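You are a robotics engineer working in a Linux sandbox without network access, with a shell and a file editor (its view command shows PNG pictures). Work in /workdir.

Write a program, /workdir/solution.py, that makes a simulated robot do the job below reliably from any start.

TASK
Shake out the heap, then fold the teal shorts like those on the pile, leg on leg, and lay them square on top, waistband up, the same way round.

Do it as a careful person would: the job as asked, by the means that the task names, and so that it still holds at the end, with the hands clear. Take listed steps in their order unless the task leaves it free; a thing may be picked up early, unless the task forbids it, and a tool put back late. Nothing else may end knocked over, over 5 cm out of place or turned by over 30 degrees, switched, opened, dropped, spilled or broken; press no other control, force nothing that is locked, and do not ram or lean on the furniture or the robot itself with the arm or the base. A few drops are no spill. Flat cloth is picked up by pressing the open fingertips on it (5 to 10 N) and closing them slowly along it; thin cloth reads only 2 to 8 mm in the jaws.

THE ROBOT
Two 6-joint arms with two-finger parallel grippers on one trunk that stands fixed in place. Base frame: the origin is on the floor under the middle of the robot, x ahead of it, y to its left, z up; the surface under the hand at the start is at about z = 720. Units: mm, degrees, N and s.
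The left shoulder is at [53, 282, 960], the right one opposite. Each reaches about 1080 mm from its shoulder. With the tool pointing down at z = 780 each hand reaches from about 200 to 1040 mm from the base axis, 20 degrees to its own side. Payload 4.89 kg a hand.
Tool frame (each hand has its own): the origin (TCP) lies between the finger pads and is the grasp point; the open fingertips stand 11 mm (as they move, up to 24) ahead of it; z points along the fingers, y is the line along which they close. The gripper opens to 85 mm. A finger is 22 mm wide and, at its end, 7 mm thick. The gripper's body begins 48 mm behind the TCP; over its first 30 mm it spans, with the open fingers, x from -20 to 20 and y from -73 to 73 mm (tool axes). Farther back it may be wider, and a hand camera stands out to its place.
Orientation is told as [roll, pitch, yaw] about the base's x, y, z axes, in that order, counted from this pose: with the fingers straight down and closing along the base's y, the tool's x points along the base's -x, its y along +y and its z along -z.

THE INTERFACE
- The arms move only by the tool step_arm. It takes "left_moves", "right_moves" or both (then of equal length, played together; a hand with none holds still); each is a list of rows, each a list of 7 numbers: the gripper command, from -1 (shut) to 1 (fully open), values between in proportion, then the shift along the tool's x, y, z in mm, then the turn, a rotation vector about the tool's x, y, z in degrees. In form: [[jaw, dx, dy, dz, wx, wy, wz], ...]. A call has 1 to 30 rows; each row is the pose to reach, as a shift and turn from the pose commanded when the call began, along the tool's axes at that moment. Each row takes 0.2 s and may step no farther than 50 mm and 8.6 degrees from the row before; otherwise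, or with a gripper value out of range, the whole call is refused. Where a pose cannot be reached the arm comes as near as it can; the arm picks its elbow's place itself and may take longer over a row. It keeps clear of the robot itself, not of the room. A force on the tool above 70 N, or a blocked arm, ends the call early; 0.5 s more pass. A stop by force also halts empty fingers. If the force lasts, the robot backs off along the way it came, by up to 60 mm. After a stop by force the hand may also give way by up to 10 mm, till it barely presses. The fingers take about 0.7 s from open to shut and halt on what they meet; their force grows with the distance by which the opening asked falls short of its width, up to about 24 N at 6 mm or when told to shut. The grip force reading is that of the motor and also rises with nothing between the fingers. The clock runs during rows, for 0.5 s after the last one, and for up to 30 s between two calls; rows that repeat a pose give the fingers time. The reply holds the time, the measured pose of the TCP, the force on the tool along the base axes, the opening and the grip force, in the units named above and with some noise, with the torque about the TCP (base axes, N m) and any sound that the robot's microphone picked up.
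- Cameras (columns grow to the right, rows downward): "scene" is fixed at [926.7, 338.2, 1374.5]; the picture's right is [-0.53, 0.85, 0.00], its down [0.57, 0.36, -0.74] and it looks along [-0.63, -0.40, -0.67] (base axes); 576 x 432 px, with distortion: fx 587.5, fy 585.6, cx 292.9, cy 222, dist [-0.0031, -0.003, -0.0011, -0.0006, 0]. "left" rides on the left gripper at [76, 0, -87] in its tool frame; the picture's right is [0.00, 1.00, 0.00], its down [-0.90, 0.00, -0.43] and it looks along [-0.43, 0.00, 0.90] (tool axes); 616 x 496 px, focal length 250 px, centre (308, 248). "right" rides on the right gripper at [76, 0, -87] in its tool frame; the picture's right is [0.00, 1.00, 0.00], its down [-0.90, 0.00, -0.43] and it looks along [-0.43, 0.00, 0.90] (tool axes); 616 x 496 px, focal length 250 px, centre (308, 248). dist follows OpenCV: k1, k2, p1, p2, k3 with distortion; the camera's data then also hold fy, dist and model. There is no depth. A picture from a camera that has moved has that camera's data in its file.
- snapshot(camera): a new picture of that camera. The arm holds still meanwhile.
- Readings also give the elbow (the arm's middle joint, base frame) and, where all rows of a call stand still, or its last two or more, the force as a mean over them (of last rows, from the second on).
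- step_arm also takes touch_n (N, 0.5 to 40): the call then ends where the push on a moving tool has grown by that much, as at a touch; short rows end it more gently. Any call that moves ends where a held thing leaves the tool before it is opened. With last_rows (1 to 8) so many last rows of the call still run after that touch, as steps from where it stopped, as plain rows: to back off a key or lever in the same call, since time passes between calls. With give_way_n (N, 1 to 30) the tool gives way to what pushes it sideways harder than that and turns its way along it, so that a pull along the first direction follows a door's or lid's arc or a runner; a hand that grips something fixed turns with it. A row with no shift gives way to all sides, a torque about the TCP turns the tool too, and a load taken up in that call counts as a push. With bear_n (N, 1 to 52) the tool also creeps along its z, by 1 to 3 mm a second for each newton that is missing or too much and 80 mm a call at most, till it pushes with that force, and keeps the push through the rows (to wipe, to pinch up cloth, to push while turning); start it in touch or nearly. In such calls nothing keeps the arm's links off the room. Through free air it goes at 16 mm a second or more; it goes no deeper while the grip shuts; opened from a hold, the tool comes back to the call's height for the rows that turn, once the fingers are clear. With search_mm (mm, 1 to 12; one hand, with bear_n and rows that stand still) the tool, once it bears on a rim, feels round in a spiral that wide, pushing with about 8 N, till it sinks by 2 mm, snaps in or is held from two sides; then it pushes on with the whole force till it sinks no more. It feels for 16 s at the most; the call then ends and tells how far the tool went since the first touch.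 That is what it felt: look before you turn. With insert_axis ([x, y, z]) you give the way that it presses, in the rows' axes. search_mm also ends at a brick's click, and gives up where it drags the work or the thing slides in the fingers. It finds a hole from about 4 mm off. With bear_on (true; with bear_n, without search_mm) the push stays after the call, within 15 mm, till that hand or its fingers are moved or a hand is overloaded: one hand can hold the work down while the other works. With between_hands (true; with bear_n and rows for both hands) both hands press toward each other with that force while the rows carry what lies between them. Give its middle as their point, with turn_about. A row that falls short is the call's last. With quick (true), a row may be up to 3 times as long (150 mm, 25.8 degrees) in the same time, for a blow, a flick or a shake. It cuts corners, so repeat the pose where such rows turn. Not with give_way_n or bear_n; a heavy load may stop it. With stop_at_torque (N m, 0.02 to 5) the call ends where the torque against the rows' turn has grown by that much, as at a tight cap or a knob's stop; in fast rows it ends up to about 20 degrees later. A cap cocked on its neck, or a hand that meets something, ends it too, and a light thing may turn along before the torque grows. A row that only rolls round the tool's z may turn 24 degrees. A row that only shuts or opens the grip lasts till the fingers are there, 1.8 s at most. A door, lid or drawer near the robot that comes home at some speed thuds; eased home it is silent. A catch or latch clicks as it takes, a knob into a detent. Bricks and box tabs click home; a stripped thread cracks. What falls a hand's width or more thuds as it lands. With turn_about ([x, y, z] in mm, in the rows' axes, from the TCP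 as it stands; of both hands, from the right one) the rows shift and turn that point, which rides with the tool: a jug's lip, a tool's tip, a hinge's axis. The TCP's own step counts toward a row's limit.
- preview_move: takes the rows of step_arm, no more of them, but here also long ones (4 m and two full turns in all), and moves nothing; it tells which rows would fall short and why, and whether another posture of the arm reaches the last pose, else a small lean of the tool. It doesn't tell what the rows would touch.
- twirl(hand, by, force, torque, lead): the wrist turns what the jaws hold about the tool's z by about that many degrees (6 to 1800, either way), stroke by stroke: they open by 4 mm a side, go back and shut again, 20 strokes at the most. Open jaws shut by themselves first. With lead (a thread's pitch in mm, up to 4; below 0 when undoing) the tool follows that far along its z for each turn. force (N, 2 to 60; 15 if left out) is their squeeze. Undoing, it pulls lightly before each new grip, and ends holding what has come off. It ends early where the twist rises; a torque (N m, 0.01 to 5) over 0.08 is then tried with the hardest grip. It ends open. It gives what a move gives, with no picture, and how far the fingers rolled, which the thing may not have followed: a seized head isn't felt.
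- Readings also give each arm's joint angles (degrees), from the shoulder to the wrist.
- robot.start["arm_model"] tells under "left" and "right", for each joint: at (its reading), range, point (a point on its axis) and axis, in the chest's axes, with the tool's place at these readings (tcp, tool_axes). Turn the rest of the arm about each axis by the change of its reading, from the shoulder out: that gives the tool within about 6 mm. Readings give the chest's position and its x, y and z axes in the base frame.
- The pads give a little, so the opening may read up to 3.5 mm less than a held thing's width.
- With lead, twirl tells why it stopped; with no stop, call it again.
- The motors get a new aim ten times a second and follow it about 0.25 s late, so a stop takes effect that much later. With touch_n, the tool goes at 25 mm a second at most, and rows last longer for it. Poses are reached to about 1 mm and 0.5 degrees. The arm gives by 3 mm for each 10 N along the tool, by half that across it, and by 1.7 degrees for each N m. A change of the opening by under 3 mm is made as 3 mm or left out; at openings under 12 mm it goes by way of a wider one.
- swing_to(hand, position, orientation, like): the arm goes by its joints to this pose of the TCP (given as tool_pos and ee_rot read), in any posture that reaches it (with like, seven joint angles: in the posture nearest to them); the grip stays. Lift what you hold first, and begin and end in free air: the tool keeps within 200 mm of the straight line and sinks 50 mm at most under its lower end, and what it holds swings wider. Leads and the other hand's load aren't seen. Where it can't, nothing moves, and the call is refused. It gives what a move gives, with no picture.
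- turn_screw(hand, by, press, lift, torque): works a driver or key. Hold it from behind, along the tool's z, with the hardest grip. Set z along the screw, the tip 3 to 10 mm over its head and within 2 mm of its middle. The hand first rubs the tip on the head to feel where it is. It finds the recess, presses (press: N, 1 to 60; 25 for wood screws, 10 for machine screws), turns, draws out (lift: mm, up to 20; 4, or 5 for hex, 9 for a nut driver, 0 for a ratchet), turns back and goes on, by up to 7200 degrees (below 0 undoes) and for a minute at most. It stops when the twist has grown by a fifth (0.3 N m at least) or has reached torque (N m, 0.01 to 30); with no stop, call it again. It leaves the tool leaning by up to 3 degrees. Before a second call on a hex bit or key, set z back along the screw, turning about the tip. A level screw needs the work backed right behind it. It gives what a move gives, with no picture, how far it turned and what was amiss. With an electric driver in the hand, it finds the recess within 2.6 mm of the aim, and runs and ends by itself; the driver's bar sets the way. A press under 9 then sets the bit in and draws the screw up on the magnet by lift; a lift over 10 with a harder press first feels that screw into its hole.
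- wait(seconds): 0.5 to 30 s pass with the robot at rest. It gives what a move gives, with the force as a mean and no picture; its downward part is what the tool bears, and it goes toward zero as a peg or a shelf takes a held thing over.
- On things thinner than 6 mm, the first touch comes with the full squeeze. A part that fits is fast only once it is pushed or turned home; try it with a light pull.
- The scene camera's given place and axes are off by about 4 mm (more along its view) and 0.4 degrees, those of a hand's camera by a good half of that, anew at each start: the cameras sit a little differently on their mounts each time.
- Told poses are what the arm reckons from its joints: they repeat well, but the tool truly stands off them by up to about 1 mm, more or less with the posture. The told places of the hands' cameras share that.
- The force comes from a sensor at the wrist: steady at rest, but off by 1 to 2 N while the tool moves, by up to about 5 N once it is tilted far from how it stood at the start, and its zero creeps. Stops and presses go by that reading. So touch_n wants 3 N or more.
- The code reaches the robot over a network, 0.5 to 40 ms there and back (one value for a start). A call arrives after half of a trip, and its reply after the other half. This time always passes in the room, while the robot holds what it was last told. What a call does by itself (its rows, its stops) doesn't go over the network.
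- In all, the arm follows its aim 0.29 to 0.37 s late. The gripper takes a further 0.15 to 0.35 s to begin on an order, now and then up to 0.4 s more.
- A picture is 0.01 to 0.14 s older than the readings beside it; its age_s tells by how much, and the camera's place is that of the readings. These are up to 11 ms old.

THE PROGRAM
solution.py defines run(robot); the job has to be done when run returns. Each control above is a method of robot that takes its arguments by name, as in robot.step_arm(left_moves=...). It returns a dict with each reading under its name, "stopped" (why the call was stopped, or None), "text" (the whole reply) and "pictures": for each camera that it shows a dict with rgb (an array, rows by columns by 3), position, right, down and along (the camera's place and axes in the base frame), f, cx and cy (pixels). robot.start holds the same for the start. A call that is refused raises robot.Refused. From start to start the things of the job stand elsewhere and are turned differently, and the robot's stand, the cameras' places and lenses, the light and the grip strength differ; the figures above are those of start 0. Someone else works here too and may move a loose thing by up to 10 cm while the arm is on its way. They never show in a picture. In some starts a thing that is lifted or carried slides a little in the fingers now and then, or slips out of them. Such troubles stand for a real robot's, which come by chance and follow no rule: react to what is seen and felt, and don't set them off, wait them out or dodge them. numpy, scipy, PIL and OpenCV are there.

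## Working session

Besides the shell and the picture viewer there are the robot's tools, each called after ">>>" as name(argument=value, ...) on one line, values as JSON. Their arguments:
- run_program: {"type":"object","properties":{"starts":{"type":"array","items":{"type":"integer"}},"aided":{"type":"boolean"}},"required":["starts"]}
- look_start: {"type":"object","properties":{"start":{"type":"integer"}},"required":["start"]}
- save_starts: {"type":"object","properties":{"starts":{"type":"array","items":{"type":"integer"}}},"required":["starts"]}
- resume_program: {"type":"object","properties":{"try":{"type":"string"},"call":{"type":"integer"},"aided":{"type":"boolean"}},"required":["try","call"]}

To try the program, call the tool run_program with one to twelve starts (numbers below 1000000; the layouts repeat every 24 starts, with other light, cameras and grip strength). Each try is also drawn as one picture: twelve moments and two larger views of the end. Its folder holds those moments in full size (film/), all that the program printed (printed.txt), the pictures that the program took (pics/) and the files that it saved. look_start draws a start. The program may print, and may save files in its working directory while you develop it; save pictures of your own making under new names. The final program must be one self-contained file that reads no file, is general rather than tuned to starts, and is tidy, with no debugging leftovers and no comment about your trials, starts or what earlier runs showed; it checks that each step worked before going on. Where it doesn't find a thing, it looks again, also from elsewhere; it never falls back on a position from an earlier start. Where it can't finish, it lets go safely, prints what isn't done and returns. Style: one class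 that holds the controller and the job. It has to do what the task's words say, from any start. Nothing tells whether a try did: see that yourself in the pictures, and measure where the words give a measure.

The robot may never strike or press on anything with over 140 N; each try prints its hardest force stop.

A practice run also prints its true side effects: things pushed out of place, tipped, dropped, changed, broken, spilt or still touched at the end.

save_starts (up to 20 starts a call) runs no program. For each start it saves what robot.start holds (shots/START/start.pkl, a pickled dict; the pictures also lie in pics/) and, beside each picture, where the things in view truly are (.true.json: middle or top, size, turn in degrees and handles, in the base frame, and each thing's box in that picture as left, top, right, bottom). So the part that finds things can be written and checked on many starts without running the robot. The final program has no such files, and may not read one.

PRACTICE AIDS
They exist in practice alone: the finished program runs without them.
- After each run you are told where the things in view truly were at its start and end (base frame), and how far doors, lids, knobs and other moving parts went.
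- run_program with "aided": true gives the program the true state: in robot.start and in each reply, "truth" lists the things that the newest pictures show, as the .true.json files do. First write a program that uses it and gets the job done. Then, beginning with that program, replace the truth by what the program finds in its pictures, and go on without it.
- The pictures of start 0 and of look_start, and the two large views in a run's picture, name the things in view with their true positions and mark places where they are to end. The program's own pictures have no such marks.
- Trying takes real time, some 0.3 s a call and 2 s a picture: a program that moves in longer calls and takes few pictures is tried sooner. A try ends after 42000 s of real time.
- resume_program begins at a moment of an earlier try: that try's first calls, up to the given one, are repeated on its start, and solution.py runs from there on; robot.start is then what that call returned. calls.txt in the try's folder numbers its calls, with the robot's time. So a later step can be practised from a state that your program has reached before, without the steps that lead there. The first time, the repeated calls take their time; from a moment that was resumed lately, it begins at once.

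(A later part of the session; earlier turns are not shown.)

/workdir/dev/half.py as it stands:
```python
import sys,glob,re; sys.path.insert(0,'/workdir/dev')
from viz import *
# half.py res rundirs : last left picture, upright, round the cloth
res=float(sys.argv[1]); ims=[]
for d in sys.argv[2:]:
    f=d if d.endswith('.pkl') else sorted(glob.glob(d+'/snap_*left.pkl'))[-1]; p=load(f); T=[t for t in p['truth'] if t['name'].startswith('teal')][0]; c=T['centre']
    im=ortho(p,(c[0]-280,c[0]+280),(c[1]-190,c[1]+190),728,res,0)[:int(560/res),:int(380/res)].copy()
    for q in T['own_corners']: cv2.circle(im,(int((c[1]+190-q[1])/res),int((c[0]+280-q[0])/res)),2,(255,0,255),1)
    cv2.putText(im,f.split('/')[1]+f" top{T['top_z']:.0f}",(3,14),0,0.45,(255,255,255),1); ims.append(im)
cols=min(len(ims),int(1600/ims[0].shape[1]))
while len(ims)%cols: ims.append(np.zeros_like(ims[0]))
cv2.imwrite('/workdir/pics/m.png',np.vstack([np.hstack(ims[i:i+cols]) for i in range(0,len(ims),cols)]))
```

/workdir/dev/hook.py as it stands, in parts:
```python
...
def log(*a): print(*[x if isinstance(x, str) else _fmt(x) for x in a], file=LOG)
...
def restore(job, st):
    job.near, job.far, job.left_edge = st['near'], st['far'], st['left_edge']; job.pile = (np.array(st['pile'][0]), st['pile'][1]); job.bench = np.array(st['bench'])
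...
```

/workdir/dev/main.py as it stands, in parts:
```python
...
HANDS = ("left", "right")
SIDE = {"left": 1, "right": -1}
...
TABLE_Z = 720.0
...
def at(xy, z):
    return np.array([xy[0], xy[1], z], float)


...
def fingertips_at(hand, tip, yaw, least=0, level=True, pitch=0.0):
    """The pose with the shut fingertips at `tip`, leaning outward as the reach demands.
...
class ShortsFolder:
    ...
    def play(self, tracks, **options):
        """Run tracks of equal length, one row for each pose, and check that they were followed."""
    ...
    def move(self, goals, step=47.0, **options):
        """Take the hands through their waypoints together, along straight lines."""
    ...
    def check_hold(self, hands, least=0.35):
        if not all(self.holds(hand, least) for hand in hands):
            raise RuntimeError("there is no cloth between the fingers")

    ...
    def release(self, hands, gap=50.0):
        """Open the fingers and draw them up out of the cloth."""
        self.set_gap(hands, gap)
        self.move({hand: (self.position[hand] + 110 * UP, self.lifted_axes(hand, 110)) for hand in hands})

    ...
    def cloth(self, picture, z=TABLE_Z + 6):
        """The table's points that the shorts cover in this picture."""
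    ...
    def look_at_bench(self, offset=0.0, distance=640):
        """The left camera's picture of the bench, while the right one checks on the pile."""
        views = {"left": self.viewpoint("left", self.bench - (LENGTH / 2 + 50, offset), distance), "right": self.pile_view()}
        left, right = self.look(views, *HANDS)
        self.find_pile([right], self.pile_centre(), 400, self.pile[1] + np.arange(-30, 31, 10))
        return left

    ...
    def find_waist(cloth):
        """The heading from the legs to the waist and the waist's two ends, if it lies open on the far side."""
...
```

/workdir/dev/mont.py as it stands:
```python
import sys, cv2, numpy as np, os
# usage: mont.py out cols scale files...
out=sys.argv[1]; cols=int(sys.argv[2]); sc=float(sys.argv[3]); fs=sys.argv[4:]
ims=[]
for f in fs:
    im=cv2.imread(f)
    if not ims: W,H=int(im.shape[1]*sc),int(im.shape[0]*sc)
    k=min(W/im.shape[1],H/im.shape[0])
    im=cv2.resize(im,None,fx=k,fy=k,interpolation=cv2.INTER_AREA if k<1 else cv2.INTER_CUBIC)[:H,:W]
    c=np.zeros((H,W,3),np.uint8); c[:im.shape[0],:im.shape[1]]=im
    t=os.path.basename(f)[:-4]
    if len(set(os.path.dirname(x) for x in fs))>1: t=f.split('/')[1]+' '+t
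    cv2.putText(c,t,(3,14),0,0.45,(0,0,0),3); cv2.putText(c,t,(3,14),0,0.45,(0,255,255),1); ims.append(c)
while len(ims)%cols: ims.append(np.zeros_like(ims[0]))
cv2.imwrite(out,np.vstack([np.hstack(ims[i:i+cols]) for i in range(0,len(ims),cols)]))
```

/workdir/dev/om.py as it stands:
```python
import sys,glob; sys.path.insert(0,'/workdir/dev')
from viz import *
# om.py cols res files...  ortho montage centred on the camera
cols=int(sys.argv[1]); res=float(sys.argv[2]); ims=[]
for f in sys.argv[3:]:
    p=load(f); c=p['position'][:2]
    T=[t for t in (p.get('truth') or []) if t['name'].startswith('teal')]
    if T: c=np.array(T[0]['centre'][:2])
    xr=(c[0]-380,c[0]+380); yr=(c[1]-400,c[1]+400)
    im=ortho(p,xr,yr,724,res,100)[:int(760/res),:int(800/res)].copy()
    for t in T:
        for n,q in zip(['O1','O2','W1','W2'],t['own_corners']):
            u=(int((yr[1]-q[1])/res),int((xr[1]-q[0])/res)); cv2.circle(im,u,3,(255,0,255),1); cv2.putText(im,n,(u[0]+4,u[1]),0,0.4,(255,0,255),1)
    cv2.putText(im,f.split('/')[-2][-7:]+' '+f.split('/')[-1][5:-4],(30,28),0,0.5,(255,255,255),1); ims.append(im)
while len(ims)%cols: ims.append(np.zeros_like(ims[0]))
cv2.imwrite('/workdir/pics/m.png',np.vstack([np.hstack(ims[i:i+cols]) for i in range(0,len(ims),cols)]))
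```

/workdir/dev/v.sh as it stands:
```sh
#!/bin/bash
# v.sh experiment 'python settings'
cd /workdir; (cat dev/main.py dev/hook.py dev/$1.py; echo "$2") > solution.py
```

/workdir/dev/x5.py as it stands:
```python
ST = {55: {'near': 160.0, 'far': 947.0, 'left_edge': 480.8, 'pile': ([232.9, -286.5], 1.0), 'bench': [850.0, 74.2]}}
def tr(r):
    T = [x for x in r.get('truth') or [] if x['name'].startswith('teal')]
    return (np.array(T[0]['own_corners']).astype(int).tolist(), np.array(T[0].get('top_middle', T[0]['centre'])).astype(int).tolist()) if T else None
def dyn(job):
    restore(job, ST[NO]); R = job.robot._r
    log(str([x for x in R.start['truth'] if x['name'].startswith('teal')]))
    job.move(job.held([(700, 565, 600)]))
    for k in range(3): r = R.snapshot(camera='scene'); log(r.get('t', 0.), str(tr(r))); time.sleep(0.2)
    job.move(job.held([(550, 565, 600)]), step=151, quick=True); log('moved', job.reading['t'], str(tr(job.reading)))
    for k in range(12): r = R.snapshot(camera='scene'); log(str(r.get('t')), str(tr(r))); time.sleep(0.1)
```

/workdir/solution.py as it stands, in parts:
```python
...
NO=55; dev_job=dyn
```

>>> resume_program(try="040_start55", call=44, aided=true)

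```text
start 55: the program ran to its end; ended at 109 s after 17 calls; force stops 0; side effects: wj shorts is still touched; picture: runs/041_start55/film.png
truly, at the start (base frame, mm): teal shorts middle [567.0, -66.0, 752.0], its own corners (two of the hem, then the upper outer ends) [[585.0, -20.0, 721.0], [474.0, -10.0, 721.0], [438.0, -120.0, 725.0], [570.0, -166.0, 723.0]], the middle of its top edge [485.0, -77.0, 721.0], 18% lying open; folded grey shorts middle [373.0, -434.0, 744.0], turned -88.0 degrees; folded blue shorts middle [363.0, -438.0, 728.0], turned -89.0 degrees
truly, at the end (base frame, mm): teal shorts middle [508.0, 70.0, 1124.0], its own corners (two of the hem, then the upper outer ends) [[519.0, 347.0, 1314.0], [528.0, -238.0, 1318.0], [448.0, -120.0, 939.0], [448.0, 238.0, 910.0]], the middle of its top edge [442.0, 67.0, 919.0], 22% lying open
```

```bash
cd /workdir; d=$(ls -d runs/* | tail -1); cut -c1-520 $d/log.txt | head -40; tail -18 $d/calls.txt | tr '\n' ';'; python3 dev/mont.py pics/m.png 5 0.55 $d/pics/*scene.png
```

```text
[{'name': 'teal shorts', 'centre': [581.0, 69.0, 1125.0], 'corners': [[542.0, 294.0, 1317.0], [545.0, -179.0, 1342.0], [601.0, -160.0, 1279.0], [659.0, 259.0, 1102.0]], 'top_z': 1376.0, 'own_corners': [[551.0, 291.0, 1345.0], [564.0, -177.0, 1353.0], [567.0, -124.0, 944.0], [633.0, 231.0, 915.0]], 'lies_open': 0.2, 'neck': [583.0, 63.0, 908.0]}]
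0.00 ([[670, 347, 1310], [678, -238, 1312], [764, -111, 926], [768, 229, 902]], [721, 70, 1123])
0.00 ([[671, 347, 1309], [679, -238, 1311], [719, -117, 921], [717, 236, 897]], [706, 70, 1120])
0.00 ([[670, 348, 1309], [679, -238, 1312], [644, -118, 928], [655, 236, 900]], [681, 70, 1121])
moved 108 ([[519, 348, 1313], [526, -238, 1318], [404, -124, 958], [400, 237, 927]], [490, 69, 1130])
None ([[519, 348, 1313], [526, -238, 1318], [404, -124, 958], [400, 237, 927]], [490, 69, 1130])
None ([[518, 348, 1314], [526, -238, 1318], [394, -118, 966], [397, 237, 929]], [489, 70, 1131])
None ([[519, 348, 1314], [526, -237, 1317], [449, -116, 934], [447, 238, 910]], [506, 70, 1124])
None ([[519, 346, 1314], [527, -237, 1317], [536, -117, 919], [527, 235, 895]], [537, 70, 1120])
None ([[520, 345, 1314], [527, -237, 1316], [612, -114, 923], [610, 230, 898]], [572, 70, 1121])
None ([[520, 344, 1313], [527, -236, 1316], [650, -109, 931], [655, 225, 907]], [590, 69, 1126])
None ([[520, 344, 1313], [527, -237, 1316], [649, -107, 932], [666, 221, 911]], [590, 69, 1126])
None ([[520, 345, 1314], [527, -237, 1316], [615, -110, 924], [632, 224, 902]], [575, 69, 1122])
None ([[520, 345, 1314], [527, -237, 1316], [556, -117, 919], [563, 234, 895]], [551, 70, 1120])
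None ([[519, 346, 1314], [528, -237, 1317], [494, -119, 925], [497, 237, 899]], [526, 70, 1121])
None ([[519, 347, 1314], [528, -238, 1318], [451, -120, 937], [454, 237, 908]], [510, 70, 1124])
None ([[519, 347, 1314], [528, -238, 1318], [448, -120, 939], [448, 238, 910]], [508, 70, 1124])
44 104.7 s step_arm;45 106.0 s step_arm;46 106.0 s snapshot;47 106.2 s snapshot;48 106.4 s snapshot;49 107.7 s step_arm;50 107.7 s snapshot;51 107.8 s snapshot;52 107.9 s snapshot;53 108.0 s snapshot;54 108.1 s snapshot;55 108.2 s snapshot;56 108.4 s snapshot;57 108.5 s snapshot;58 108.6 s snapshot;59 108.7 s snapshot;60 108.8 s snapshot;61 108.9 s snapshot;
```

View /workdir/pics/m.png

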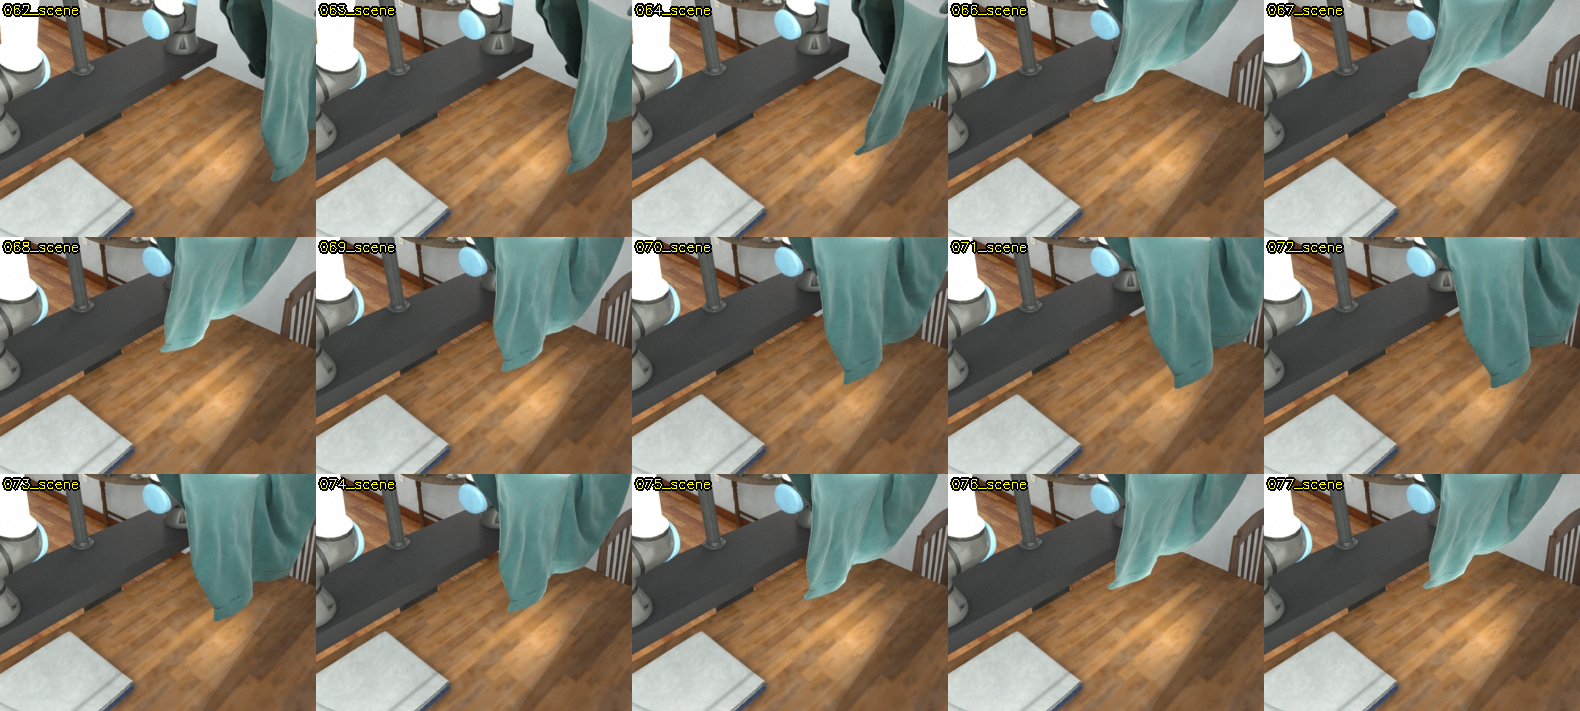

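```bash
cd /workdir; cat >> dev/x5.py <<'E'
def rows_at(job, stages, width, yaw):
    return {hand: [(*fingertips_at(hand, at((x, job.bench[1] + SIDE[hand] * width / 2), TABLE_Z + h), -SIDE[hand] * yaw, int(lean), level=False), 0.0) for x, h, lean in stages] for hand in HANDS}
def fling(job, end, s, width, yaw, hang, out=70, back=70, drop=90, clear=55, run=450, wait=4, lean=30):
    rev = end + s * run; hover = rev - s * 3 * out
    job.move({h: [p[:2] for p in path] for h, path in rows_at(job, [(hover, hang + clear + 20, lean)] * wait, width, yaw).items()})
    st = [(hover + s * out * k, hang + clear + 20 * (3 - k) / 3, lean) for k in (1, 2, 3)]
    st += [(rev - s * back * k, hang + clear - drop * k, lean) for k in (1, 2)]
    x, h, _ = st[-1]; n = 7
    st += [(x + (end - x) * k / n, h + (22 - h) * min(1, k / n * 1.05), lean * (1 - k / n) if s > 0 else lean * (1 - k / n / 2)) for k in range(1, n + 1)]
    t0 = job.robot.t; job.play(rows_at(job, st, width, yaw), quick=True); log('fling', len(st) * 0.2 + 0.5, job.robot.t - t0)
    job.check_hold(HANDS); job.release(HANDS)
def b_job(job):
    restore(job, ST[NO]); log('VARIANT', repr(V))
    fling(job, 340, 1, 565, 0, 420, **V)
    job.find_waist(job.cloth(job.look_at_bench()))
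E
dev/v.sh x5 "NO=55; dev_job=b_job; V={}"
```

```text
(no output)
```

>>> resume_program(try="040_start55", call=44, aided=true)

```text
start 55: the program ran to its end; ended at 116 s after 7 calls; force stops 0; side effects: none; picture: runs/042_start55/film.png
truly, at the start (base frame, mm): teal shorts middle [567.0, -66.0, 752.0], its own corners (two of the hem, then the upper outer ends) [[585.0, -20.0, 721.0], [474.0, -10.0, 721.0], [438.0, -120.0, 725.0], [570.0, -166.0, 723.0]], the middle of its top edge [485.0, -77.0, 721.0], 18% lying open; folded grey shorts middle [373.0, -434.0, 744.0], turned -88.0 degrees; folded blue shorts middle [363.0, -438.0, 728.0], turned -89.0 degrees
truly, at the end (base frame, mm): teal shorts middle [515.0, 71.0, 727.0], its own corners (two of the hem, then the upper outer ends) [[298.0, 323.0, 723.0], [292.0, -216.0, 723.0], [718.0, -117.0, 724.0], [744.0, 235.0, 736.0]], the middle of its top edge [732.0, 67.0, 730.0], 74% lying open; folded grey shorts middle [373.0, -434.0, 744.0], turned -88.0 degrees; folded blue shorts middle [363.0, -438.0, 728.0], turned -89.0 degrees
```

```bash
cd /workdir; d=$(ls -d runs/* | tail -1); cut -c1-220 $d/log.txt | head -40; python3 dev/om.py 2 1.8 runs/040_start55/snap_10* $d/snap_*left.pkl
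```

```text
VARIANT {}
fling 2.90 3.20
  snap 1 t=116.2 truth [[298, 323, 723], [292, -216, 723], [718, -117, 724], [744, 235, 736]] 0.74 754.0
  snap 2 t=116.2 truth [[298, 323, 723], [292, -216, 723], [718, -117, 724], [744, 235, 736]] 0.74 754.0
116.2-116.2 find_waist (<(44556, 2)>) -> (-4.50, {left:[740, 233], right:[713, -117]})
```

View /workdir/pics/m.png

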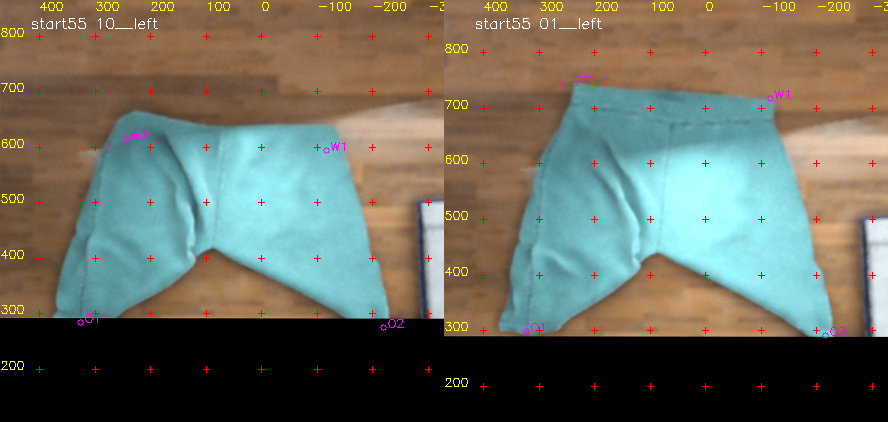

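```bash
cd /workdir; g() { echo "== $1"; grep -v "^  snap" runs/040_start$1/log.txt | grep -E "STATE" | cut -c1-200; grep -v "^  snap" runs/040_start$1/log.txt | grep -B$3 -A$4 -m1 "$2" | cut -c1-260; }; g 49 "fell short" 5 2; g 56 "blocked" 8 4; g 66 "blocked" 5 2; g 51 "can't reach" 22 1; g 60 "fit HALF" 1 24
```

```text
== 49
  STATE {'near': 361.0, 'far': 1143.0, 'left_edge': 581.2730696798494, 'pile': ([485.1, -243.2], -9.0), 'bench': [876.0, 109.8]}
124.5-148.0 lay_by_waist (-2.09, {left:[800, 271], right:[787, -87]}) -> None
  fit FLAT ([885, 112], -0.30, 21)
151.4-151.4 plan_fold (<(54543, 2)>, -0.30) -> {left:([870, 286], 24, 0), right:([450, 405], 9, 0)}
  bear l [862, 284, 747] F[0, -1, 8] w4.0 r [446, 404, 747] F[2, 0, 7] w2.6
  !! fold_leg_on_leg None right hand out of reach, approached as far as the arm can: row 5 (row 5: the arm would meet the other arm; short by 6.0 mm and 0.0 degrees)
151.4-164.9 fold_leg_on_leg RAISED an arm fell short of its goal
  preview let_go right hand would fall short: row 1 (row 1: the arm would meet the other arm; short by 114.0 mm and 0.0 degrees; no clear posture reaches the last pose from here; it does with the tool turned by [-1.0,
  preview let_go left hand would fall short: row 1 (row 1: the arm would meet the other arm; short by 144.0 mm and 0.0 degrees; no clear posture reaches the last pose from here)|right hand would fall short: row 1 (row
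== 56
  STATE {'near': 160.0, 'far': 911.0, 'left_edge': 529.6969696969697, 'pile': ([236.0, -249.1], -1.0), 'bench': [826.0, 103.9]}
117.7-144.4 lay_by_waist (2.94, {left:[713, 289], right:[732, -78]}) -> None
  fit FLAT ([826, 104], 0.73, 17)
147.8-147.8 plan_fold (<(54380, 2)>, 0.73) -> {left:([808, 284], 24, 1), right:([382, 386], 0, 1)}
  bear l [801, 282, 749] F[2, -1, 8] w4.0 r [384, 386, 747] F[1, -1, 8] w3.1
147.8-166.1 fold_leg_on_leg (<(54380, 2)>, 0.73) -> None
  fit HALF ([828, 111], 0.68, 11)
168.6-168.6 turned_edge (<pic>, [828, 111], 0.68) -> None
  bear l [578, 82, 749] F[-1, -2, 7] w8.1 r [580, -137, 749] F[-1, 1, 9] w8.4
  !! lay_on_pile stopped in row 12 (left hand): the arm was blocked (arm near the other arm); the commanded pose is now the measured one
168.6-187.3 lay_on_pile RAISED stopped in row 12 (left hand): the arm was blocked (arm near the other arm); the commanded pose is now the measured one
  !! let_go None right hand out of reach, approached as far as the arm can: row 1 (row 1: the arm can't take that pose from this posture; short by 0.0 mm and 3.0 degrees)
187.3-200.7 let_go () -> None
  fit HALF ([681, 226], 3.68, 315)
== 66
  STATE {'near': 329.0, 'far': 1115.0, 'left_edge': 933.5843137254901, 'pile': ([424.4, 87.0], -2.0), 'bench': [814.0, 425.0]}
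172.2-172.2 find_waist (<(45736, 2)>) -> (-7.03, {left:[775, 608], right:[732, 259]})
  bear l [765, 594, 747] F[0, 1, 8] w3.7 r [723, 269, 749] F[-1, 3, 8] w3.9
187.1-189.8 shake ((left, right)) -> None w (3.70, 3.70)
  preview lay_by_waist left hand would fall short: row 1, 2 (row 1: the arm would meet the other arm; short by 10.0 mm and 0.0 degrees; another posture of the arm reaches the last pose)|right hand would fall short: row 1, 2
  preview lay_by_waist left hand would fall short: row 2 (row 2: the arm would meet the other arm; short by 42.0 mm and 8.0 degrees; another posture of the arm reaches the last pose)|right hand would fall short: row 2 (row 
  !! lay_by_waist stopped in row 9 (left hand): the arm was blocked (arm near the other arm); the commanded pose is now the measured one
172.2-192.2 lay_by_waist RAISED stopped in row 9 (left hand): the arm was blocked (arm near the other arm); the commanded pose is now the measured one
192.2-204.7 let_go () -> None
== 51
  STATE {'near': 160.0, 'far': 951.0, 'left_edge': 782.1196581196581, 'pile': ([261.8, -40.3], 4.0), 'bench': [850.0, 319.2]}
204.5-204.5 find_waist (<(44527, 2)>) -> None
  bear l [306, 616, 747] F[0, 0, 2] w3.2 r [302, 19, 747] F[1, -1, 8] w1.5
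204.5-210.9 pinch_tips ({left:([299, 623], 136), right:([296, 12], -132)}) -> None
216.4-220.4 shake ((left, right)) -> None w (3.20, 1.50)
210.9-231.3 lay_by_ends (570, False) -> None
204.5-231.3 take_both_legs (<(44527, 2)>) -> None
234.6-234.6 find_waist (<(47732, 2)>) -> (2.41, {left:[752, 530], right:[768, 165]})
  bear l [745, 513, 747] F[1, 0, 9] w10.4 r [757, 179, 748] F[-3, 1, 10] w6.8
245.2-248.0 shake ((left, right)) -> None w (8.80, 6.50)
  preview lay_by_waist left hand would fall short: row 2 (row 2: the arm would meet the other arm; short by 9.0 mm and 2.0 degrees; another posture of the arm reaches the last pose)|right hand would fall short: row 2, 3 (ro
234.6-261.4 lay_by_waist (2.41, {left:[752, 530], right:[768, 165]}) -> None
  fit FLAT ([859, 315], 1.90, 12)
264.9-264.9 plan_fold (<(56658, 2)>, 1.90) -> None
  bear l [415, 367, 747] F[1, 0, 3] w2.4
264.9-276.1 draw_leg_in (<(56658, 2)>, 1.90) -> None
  preview plan_fold left hand would fall short: row 5 (row 5: the arm would meet the other arm; short by 36.0 mm and 0.0 degrees; another posture of the arm reaches the last pose)|right hand would fall short: row 2, 3, 4
  preview plan_fold left hand would fall short: row 5 (row 5: the arm would meet the other arm; short by 33.0 mm and 0.0 degrees; another posture of the arm reaches the last pose)|right hand would fall short: row 2, 3, 4
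  preview plan_fold left hand would fall short: row 5 (row 5: the arm would meet the other arm; short by 39.0 mm and 0.0 degrees; another posture of the arm reaches the last pose)|right hand would fall short: row 2, 3, 4
  preview plan_fold right hand would fall short: row 2 (row 2: the arm would meet the other arm; short by 143.0 mm and 0.0 degrees; another posture of the arm reaches the last pose)
  preview plan_fold left hand would fall short: row 3 (row 3: the arm would meet the other arm; short by 57.0 mm and 0.0 degrees; another posture of the arm reaches the last pose)|right hand would fall short: row 2 (row 
  preview plan_fold left hand would fall short: row 5 (row 5: the arm would meet the other arm; short by 41.0 mm and 0.0 degrees; another posture of the arm reaches the last pose)|right hand would fall short: row 2, 3, 4
279.0-279.0 plan_fold (<(53437, 2)>, 1.90) -> None
264.9-279.0 fold_leg_on_leg RAISED the arms can't reach the left side of the shorts
279.0-287.5 let_go () -> None
== 60
  STATE {'near': 213.0, 'far': 1007.0, 'left_edge': 231.97324414715717, 'pile': ([297.0, -576.8], 14.0), 'bench': [850.0, -121.0]}
149.4-168.7 fold_leg_on_leg (<(56423, 2)>, -1.52) -> None
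  fit HALF ([869, -122], -2.23, 30)
  fit FLAT ([869, -124], -2.52, 344)
  !! pick_up stopped in row 2 (right hand): the force on the tool changed by as much as was asked; the commanded pose now lies on the row's line, as far along as the tool got
  bear r [616, -248, 749] F[1, -2, 6] w7.7
171.4-194.8 pick_up (right, [620, -250]) -> None w (85, 7.00)
198.9-202.6 shake ((right), 4) -> None w (85, 7.00)
194.8-208.8 shake_and_trail (right) -> None
208.8-212.4 far_tip (right) -> ([826, -779], -67)
  bear r [822, -770, 743] F[-1, 1, 7] w0.0
218.2-225.9 pinch_tips RAISED the fingers did not catch the cloth
171.4-225.9 shake_out RAISED the fingers did not catch the cloth
225.9-236.1 let_go () -> None
238.7-248.2 pick_up (right, [722, -559]) -> None w (85, 9.00)
253.1-257.7 shake ((right), 4) -> None w (85, 8.30)
248.2-264.8 shake_and_trail (right) -> None
264.8-267.6 far_tip (right) -> ([857, -798], -63)
  bear r [852, -789, 743] F[-1, 2, 7] w0.0
274.2-281.8 pinch_tips RAISED the fingers did not catch the cloth
238.7-281.8 shake_out RAISED the fingers did not catch the cloth
281.8-291.5 let_go () -> None
294.3-303.8 pick_up (right, [726, -566]) -> None w (85, 8.30)
308.7-312.5 shake ((right), 4) -> None w (85, 8.00)
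303.8-318.9 shake_and_trail (right) -> None
318.9-321.7 far_tip (right) -> ([846, -793], -63)
  !! pinch_tips stopped in row 3 (right hand): the held thing left the tool; the commanded pose is now the measured one
```

```bash
cd /workdir; r=runs/040_start; f() { for n in "${@:2}"; do ls $r$1/snap_$(printf %02d $n)_*; done; }; ls ${r}60 | head -40 | tr '\n' ' '; python3 dev/om.py 4 2.2 $(f 60 17 21) $(f 51 21) $(f 71 8); cp pics/m.png pics/a.png; python3 dev/fin.py 5 1.15 ${r}55 ${r}58 ${r}61 ${r}67 ${r}71; python3 -c "
import cv2,numpy as np
a=cv2.imread('pics/a.png');b=cv2.imread('pics/m.png');W=max(a.shape[1],b.shape[1]);p=lambda x:np.pad(x,((0,0),(0,W-x.shape[1]),(0,0)));cv2.imwrite('pics/m.png',np.vstack([p(a),p(b)]))"; grep -h measure_result ${r}*/log.txt | cut -c1-200;  grep -h -B1 "fit FOLDED" ${r}*/log.txt | grep snap | cut -c1-200; python3 dev/half.py 1.6 $(f 58 16 18) $(f 67 15 17 19) $(f 60 14); cp pics/m.png pics/b.png;  python3 dev/fin.py 5 1.15 ${r}55 ${r}58 ${r}61 ${r}67 ${r}71; python3 -c "
import cv2,numpy as np
I=[cv2.imread('pics/%s.png'%k) for k in 'abm'];W=max(a.shape[1] for a in I);p=lambda x:np.pad(x,((0,0),(0,W-x.shape[1]),(0,0)));cv2.imwrite('pics/m.png',np.vstack([p(a) for a in I]))"
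```

```text
calls.txt film film.png log.txt pics printed.txt snap_01_survey_left.pkl snap_02_survey_right.pkl snap_03_survey_left.pkl snap_04_survey_right.pkl snap_05_pick_up_right.pkl snap_06_far_tip_left.pkl snap_07_far_tip_left.pkl snap_08__left.pkl snap_09__right.pkl snap_10__left.pkl snap_11__right.pkl snap_12__left.pkl snap_13__right.pkl snap_14__left.pkl snap_15__right.pkl snap_16_pick_up_right.pkl snap_17_far_tip_left.pkl snap_18__left.pkl snap_19__right.pkl snap_20_pick_up_right.pkl snap_21_far_tip_left.pkl snap_22__left.pkl snap_23__right.pkl snap_24_pick_up_right.pkl snap_25_far_tip_left.pkl snap_26__left.pkl snap_27__right.pkl snap_28_pick_up_right.pkl snap_29_far_tip_left.pkl snap_30__left.pkl snap_31__right.pkl snap_32_pick_up_right.pkl solution.py     r = f(*a, **k); log(f'{t0:.1f}-{spy.t:.1f}', name, '' if name in ('find_pile', 'measure_table') else a, '->', (r and {k: (v[0], round(np.degrees(np.arccos(min(1, -v[1][0][1][2, 2])))), round(yaw_o
    r = f(*a, **k); log(f'{t0:.1f}-{spy.t:.1f}', name, '' if name in ('find_pile', 'measure_table') else a, '->', (r and {k: (v[0], round(np.degrees(np.arccos(min(1, -v[1][0][1][2, 2])))), round(yaw_o
    r = f(*a, **k); log(f'{t0:.1f}-{spy.t:.1f}', name, '' if name in ('find_pile', 'measure_table') else a, '->', (r and {k: (v[0], round(np.degrees(np.arccos(min(1, -v[1][0][1][2, 2])))), round(yaw_o
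    r = f(*a, **k); log(f'{t0:.1f}-{spy.t:.1f}', name, '' if name in ('find_pile', 'measure_table') else a, '->', (r and {k: (v[0], round(np.degrees(np.arccos(min(1, -v[1][0][1][2, 2])))), round(yaw_o
    r = f(*a, **k); log(f'{t0:.1f}-{spy.t:.1f}', name, '' if name in ('find_pile', 'measure_table') else a, '->', (r and {k: (v[0], round(np.degrees(np.arccos(min(1, -v[1][0][1][2, 2])))), round(yaw_o
    r = f(*a, **k); log(f'{t0:.1f}-{spy.t:.1f}', name, '' if name in ('find_pile', 'measure_table') else a, '->', (r and {k: (v[0], round(np.degrees(np.arccos(min(1, -v[1][0][1][2, 2])))), round(yaw_o
282.1-286.5 measure_result () -> ([[-10, -5], [-7, 20]], ([223, -293], 2.51, 22)) PILE ([233, -286], 1.00)
    r = f(*a, **k); log(f'{t0:.1f}-{spy.t:.1f}', name, '' if name in ('find_pile', 'measure_table') else a, '->', (r and {k: (v[0], round(np.degrees(np.arccos(min(1, -v[1][0][1][2, 2])))), round(yaw_o
236.0-240.9 measure_result () -> ([[-1, -17], [9, 2]], ([196, -153], 18, 24)) PILE ([204, -143], 13)
    r = f(*a, **k); log(f'{t0:.1f}-{spy.t:.1f}', name, '' if name in ('find_pile', 'measure_table') else a, '->', (r and {k: (v[0], round(np.degrees(np.arccos(min(1, -v[1][0][1][2, 2])))), round(yaw_o
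    r = f(*a, **k); log(f'{t0:.1f}-{spy.t:.1f}', name, '' if name in ('find_pile', 'measure_table') else a, '->', (r and {k: (v[0], round(np.degrees(np.arccos(min(1, -v[1][0][1][2, 2])))), round(yaw_o
165.6-170.3 measure_result () -> ([[-7, -5], [-12, -2]], ([353, -321], -8.29, 22)) PILE ([365, -316], -11)
    r = f(*a, **k); log(f'{t0:.1f}-{spy.t:.1f}', name, '' if name in ('find_pile', 'measure_table') else a, '->', (r and {k: (v[0], round(np.degrees(np.arccos(min(1, -v[1][0][1][2, 2])))), round(yaw_o
    r = f(*a, **k); log(f'{t0:.1f}-{spy.t:.1f}', name, '' if name in ('find_pile', 'measure_table') else a, '->', (r and {k: (v[0], round(np.degrees(np.arccos(min(1, -v[1][0][1][2, 2])))), round(yaw_o
    r = f(*a, **k); log(f'{t0:.1f}-{spy.t:.1f}', name, '' if name in ('find_pile', 'measure_table') else a, '->', (r and {k: (v[0], round(np.degrees(np.arccos(min(1, -v[1][0][1][2, 2])))), round(yaw_o
249.2-253.9 measure_result () -> ([[-10, -2], [-5, 10]], ([181, -182], 6.50, 25)) PILE ([187, -172], 6.00)
    r = f(*a, **k); log(f'{t0:.1f}-{spy.t:.1f}', name, '' if name in ('find_pile', 'measure_table') else a, '->', (r and {k: (v[0], round(np.degrees(np.arccos(min(1, -v[1][0][1][2, 2])))), round(yaw_o
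    r = f(*a, **k); log(f'{t0:.1f}-{spy.t:.1f}', name, '' if name in ('find_pile', 'measure_table') else a, '->', (r and {k: (v[0], round(np.degrees(np.arccos(min(1, -v[1][0][1][2, 2])))), round(yaw_o
333.9-338.6 measure_result () -> ([[-11, 1], [1, 1]], ([234, -161], -3.70, 15)) PILE ([236, -161], -2.00)
  snap 23 t=286.5 truth [[454, -558, 764], [416, -594, 759], [494, -471, 770], [483, -434, 757]] 0.31 794.0
  snap 22 t=240.9 truth [[460, -366, 754], [453, -340, 773], [499, -201, 754], [482, -262, 769]] 0.31 800.0
  snap 16 t=170.3 truth [[509, -633, 752], [525, -642, 767], [586, -531, 755], [568, -529, 781]] 0.3 795.0
  snap 23 t=253.9 truth [[405, -428, 766], [407, -445, 754], [439, -367, 764], [459, -294, 763]] 0.31 791.0
  snap 29 t=338.6 truth [[424, -434, 761], [399, -452, 754], [475, -353, 783], [488, -341, 762]] 0.29 793.0
```

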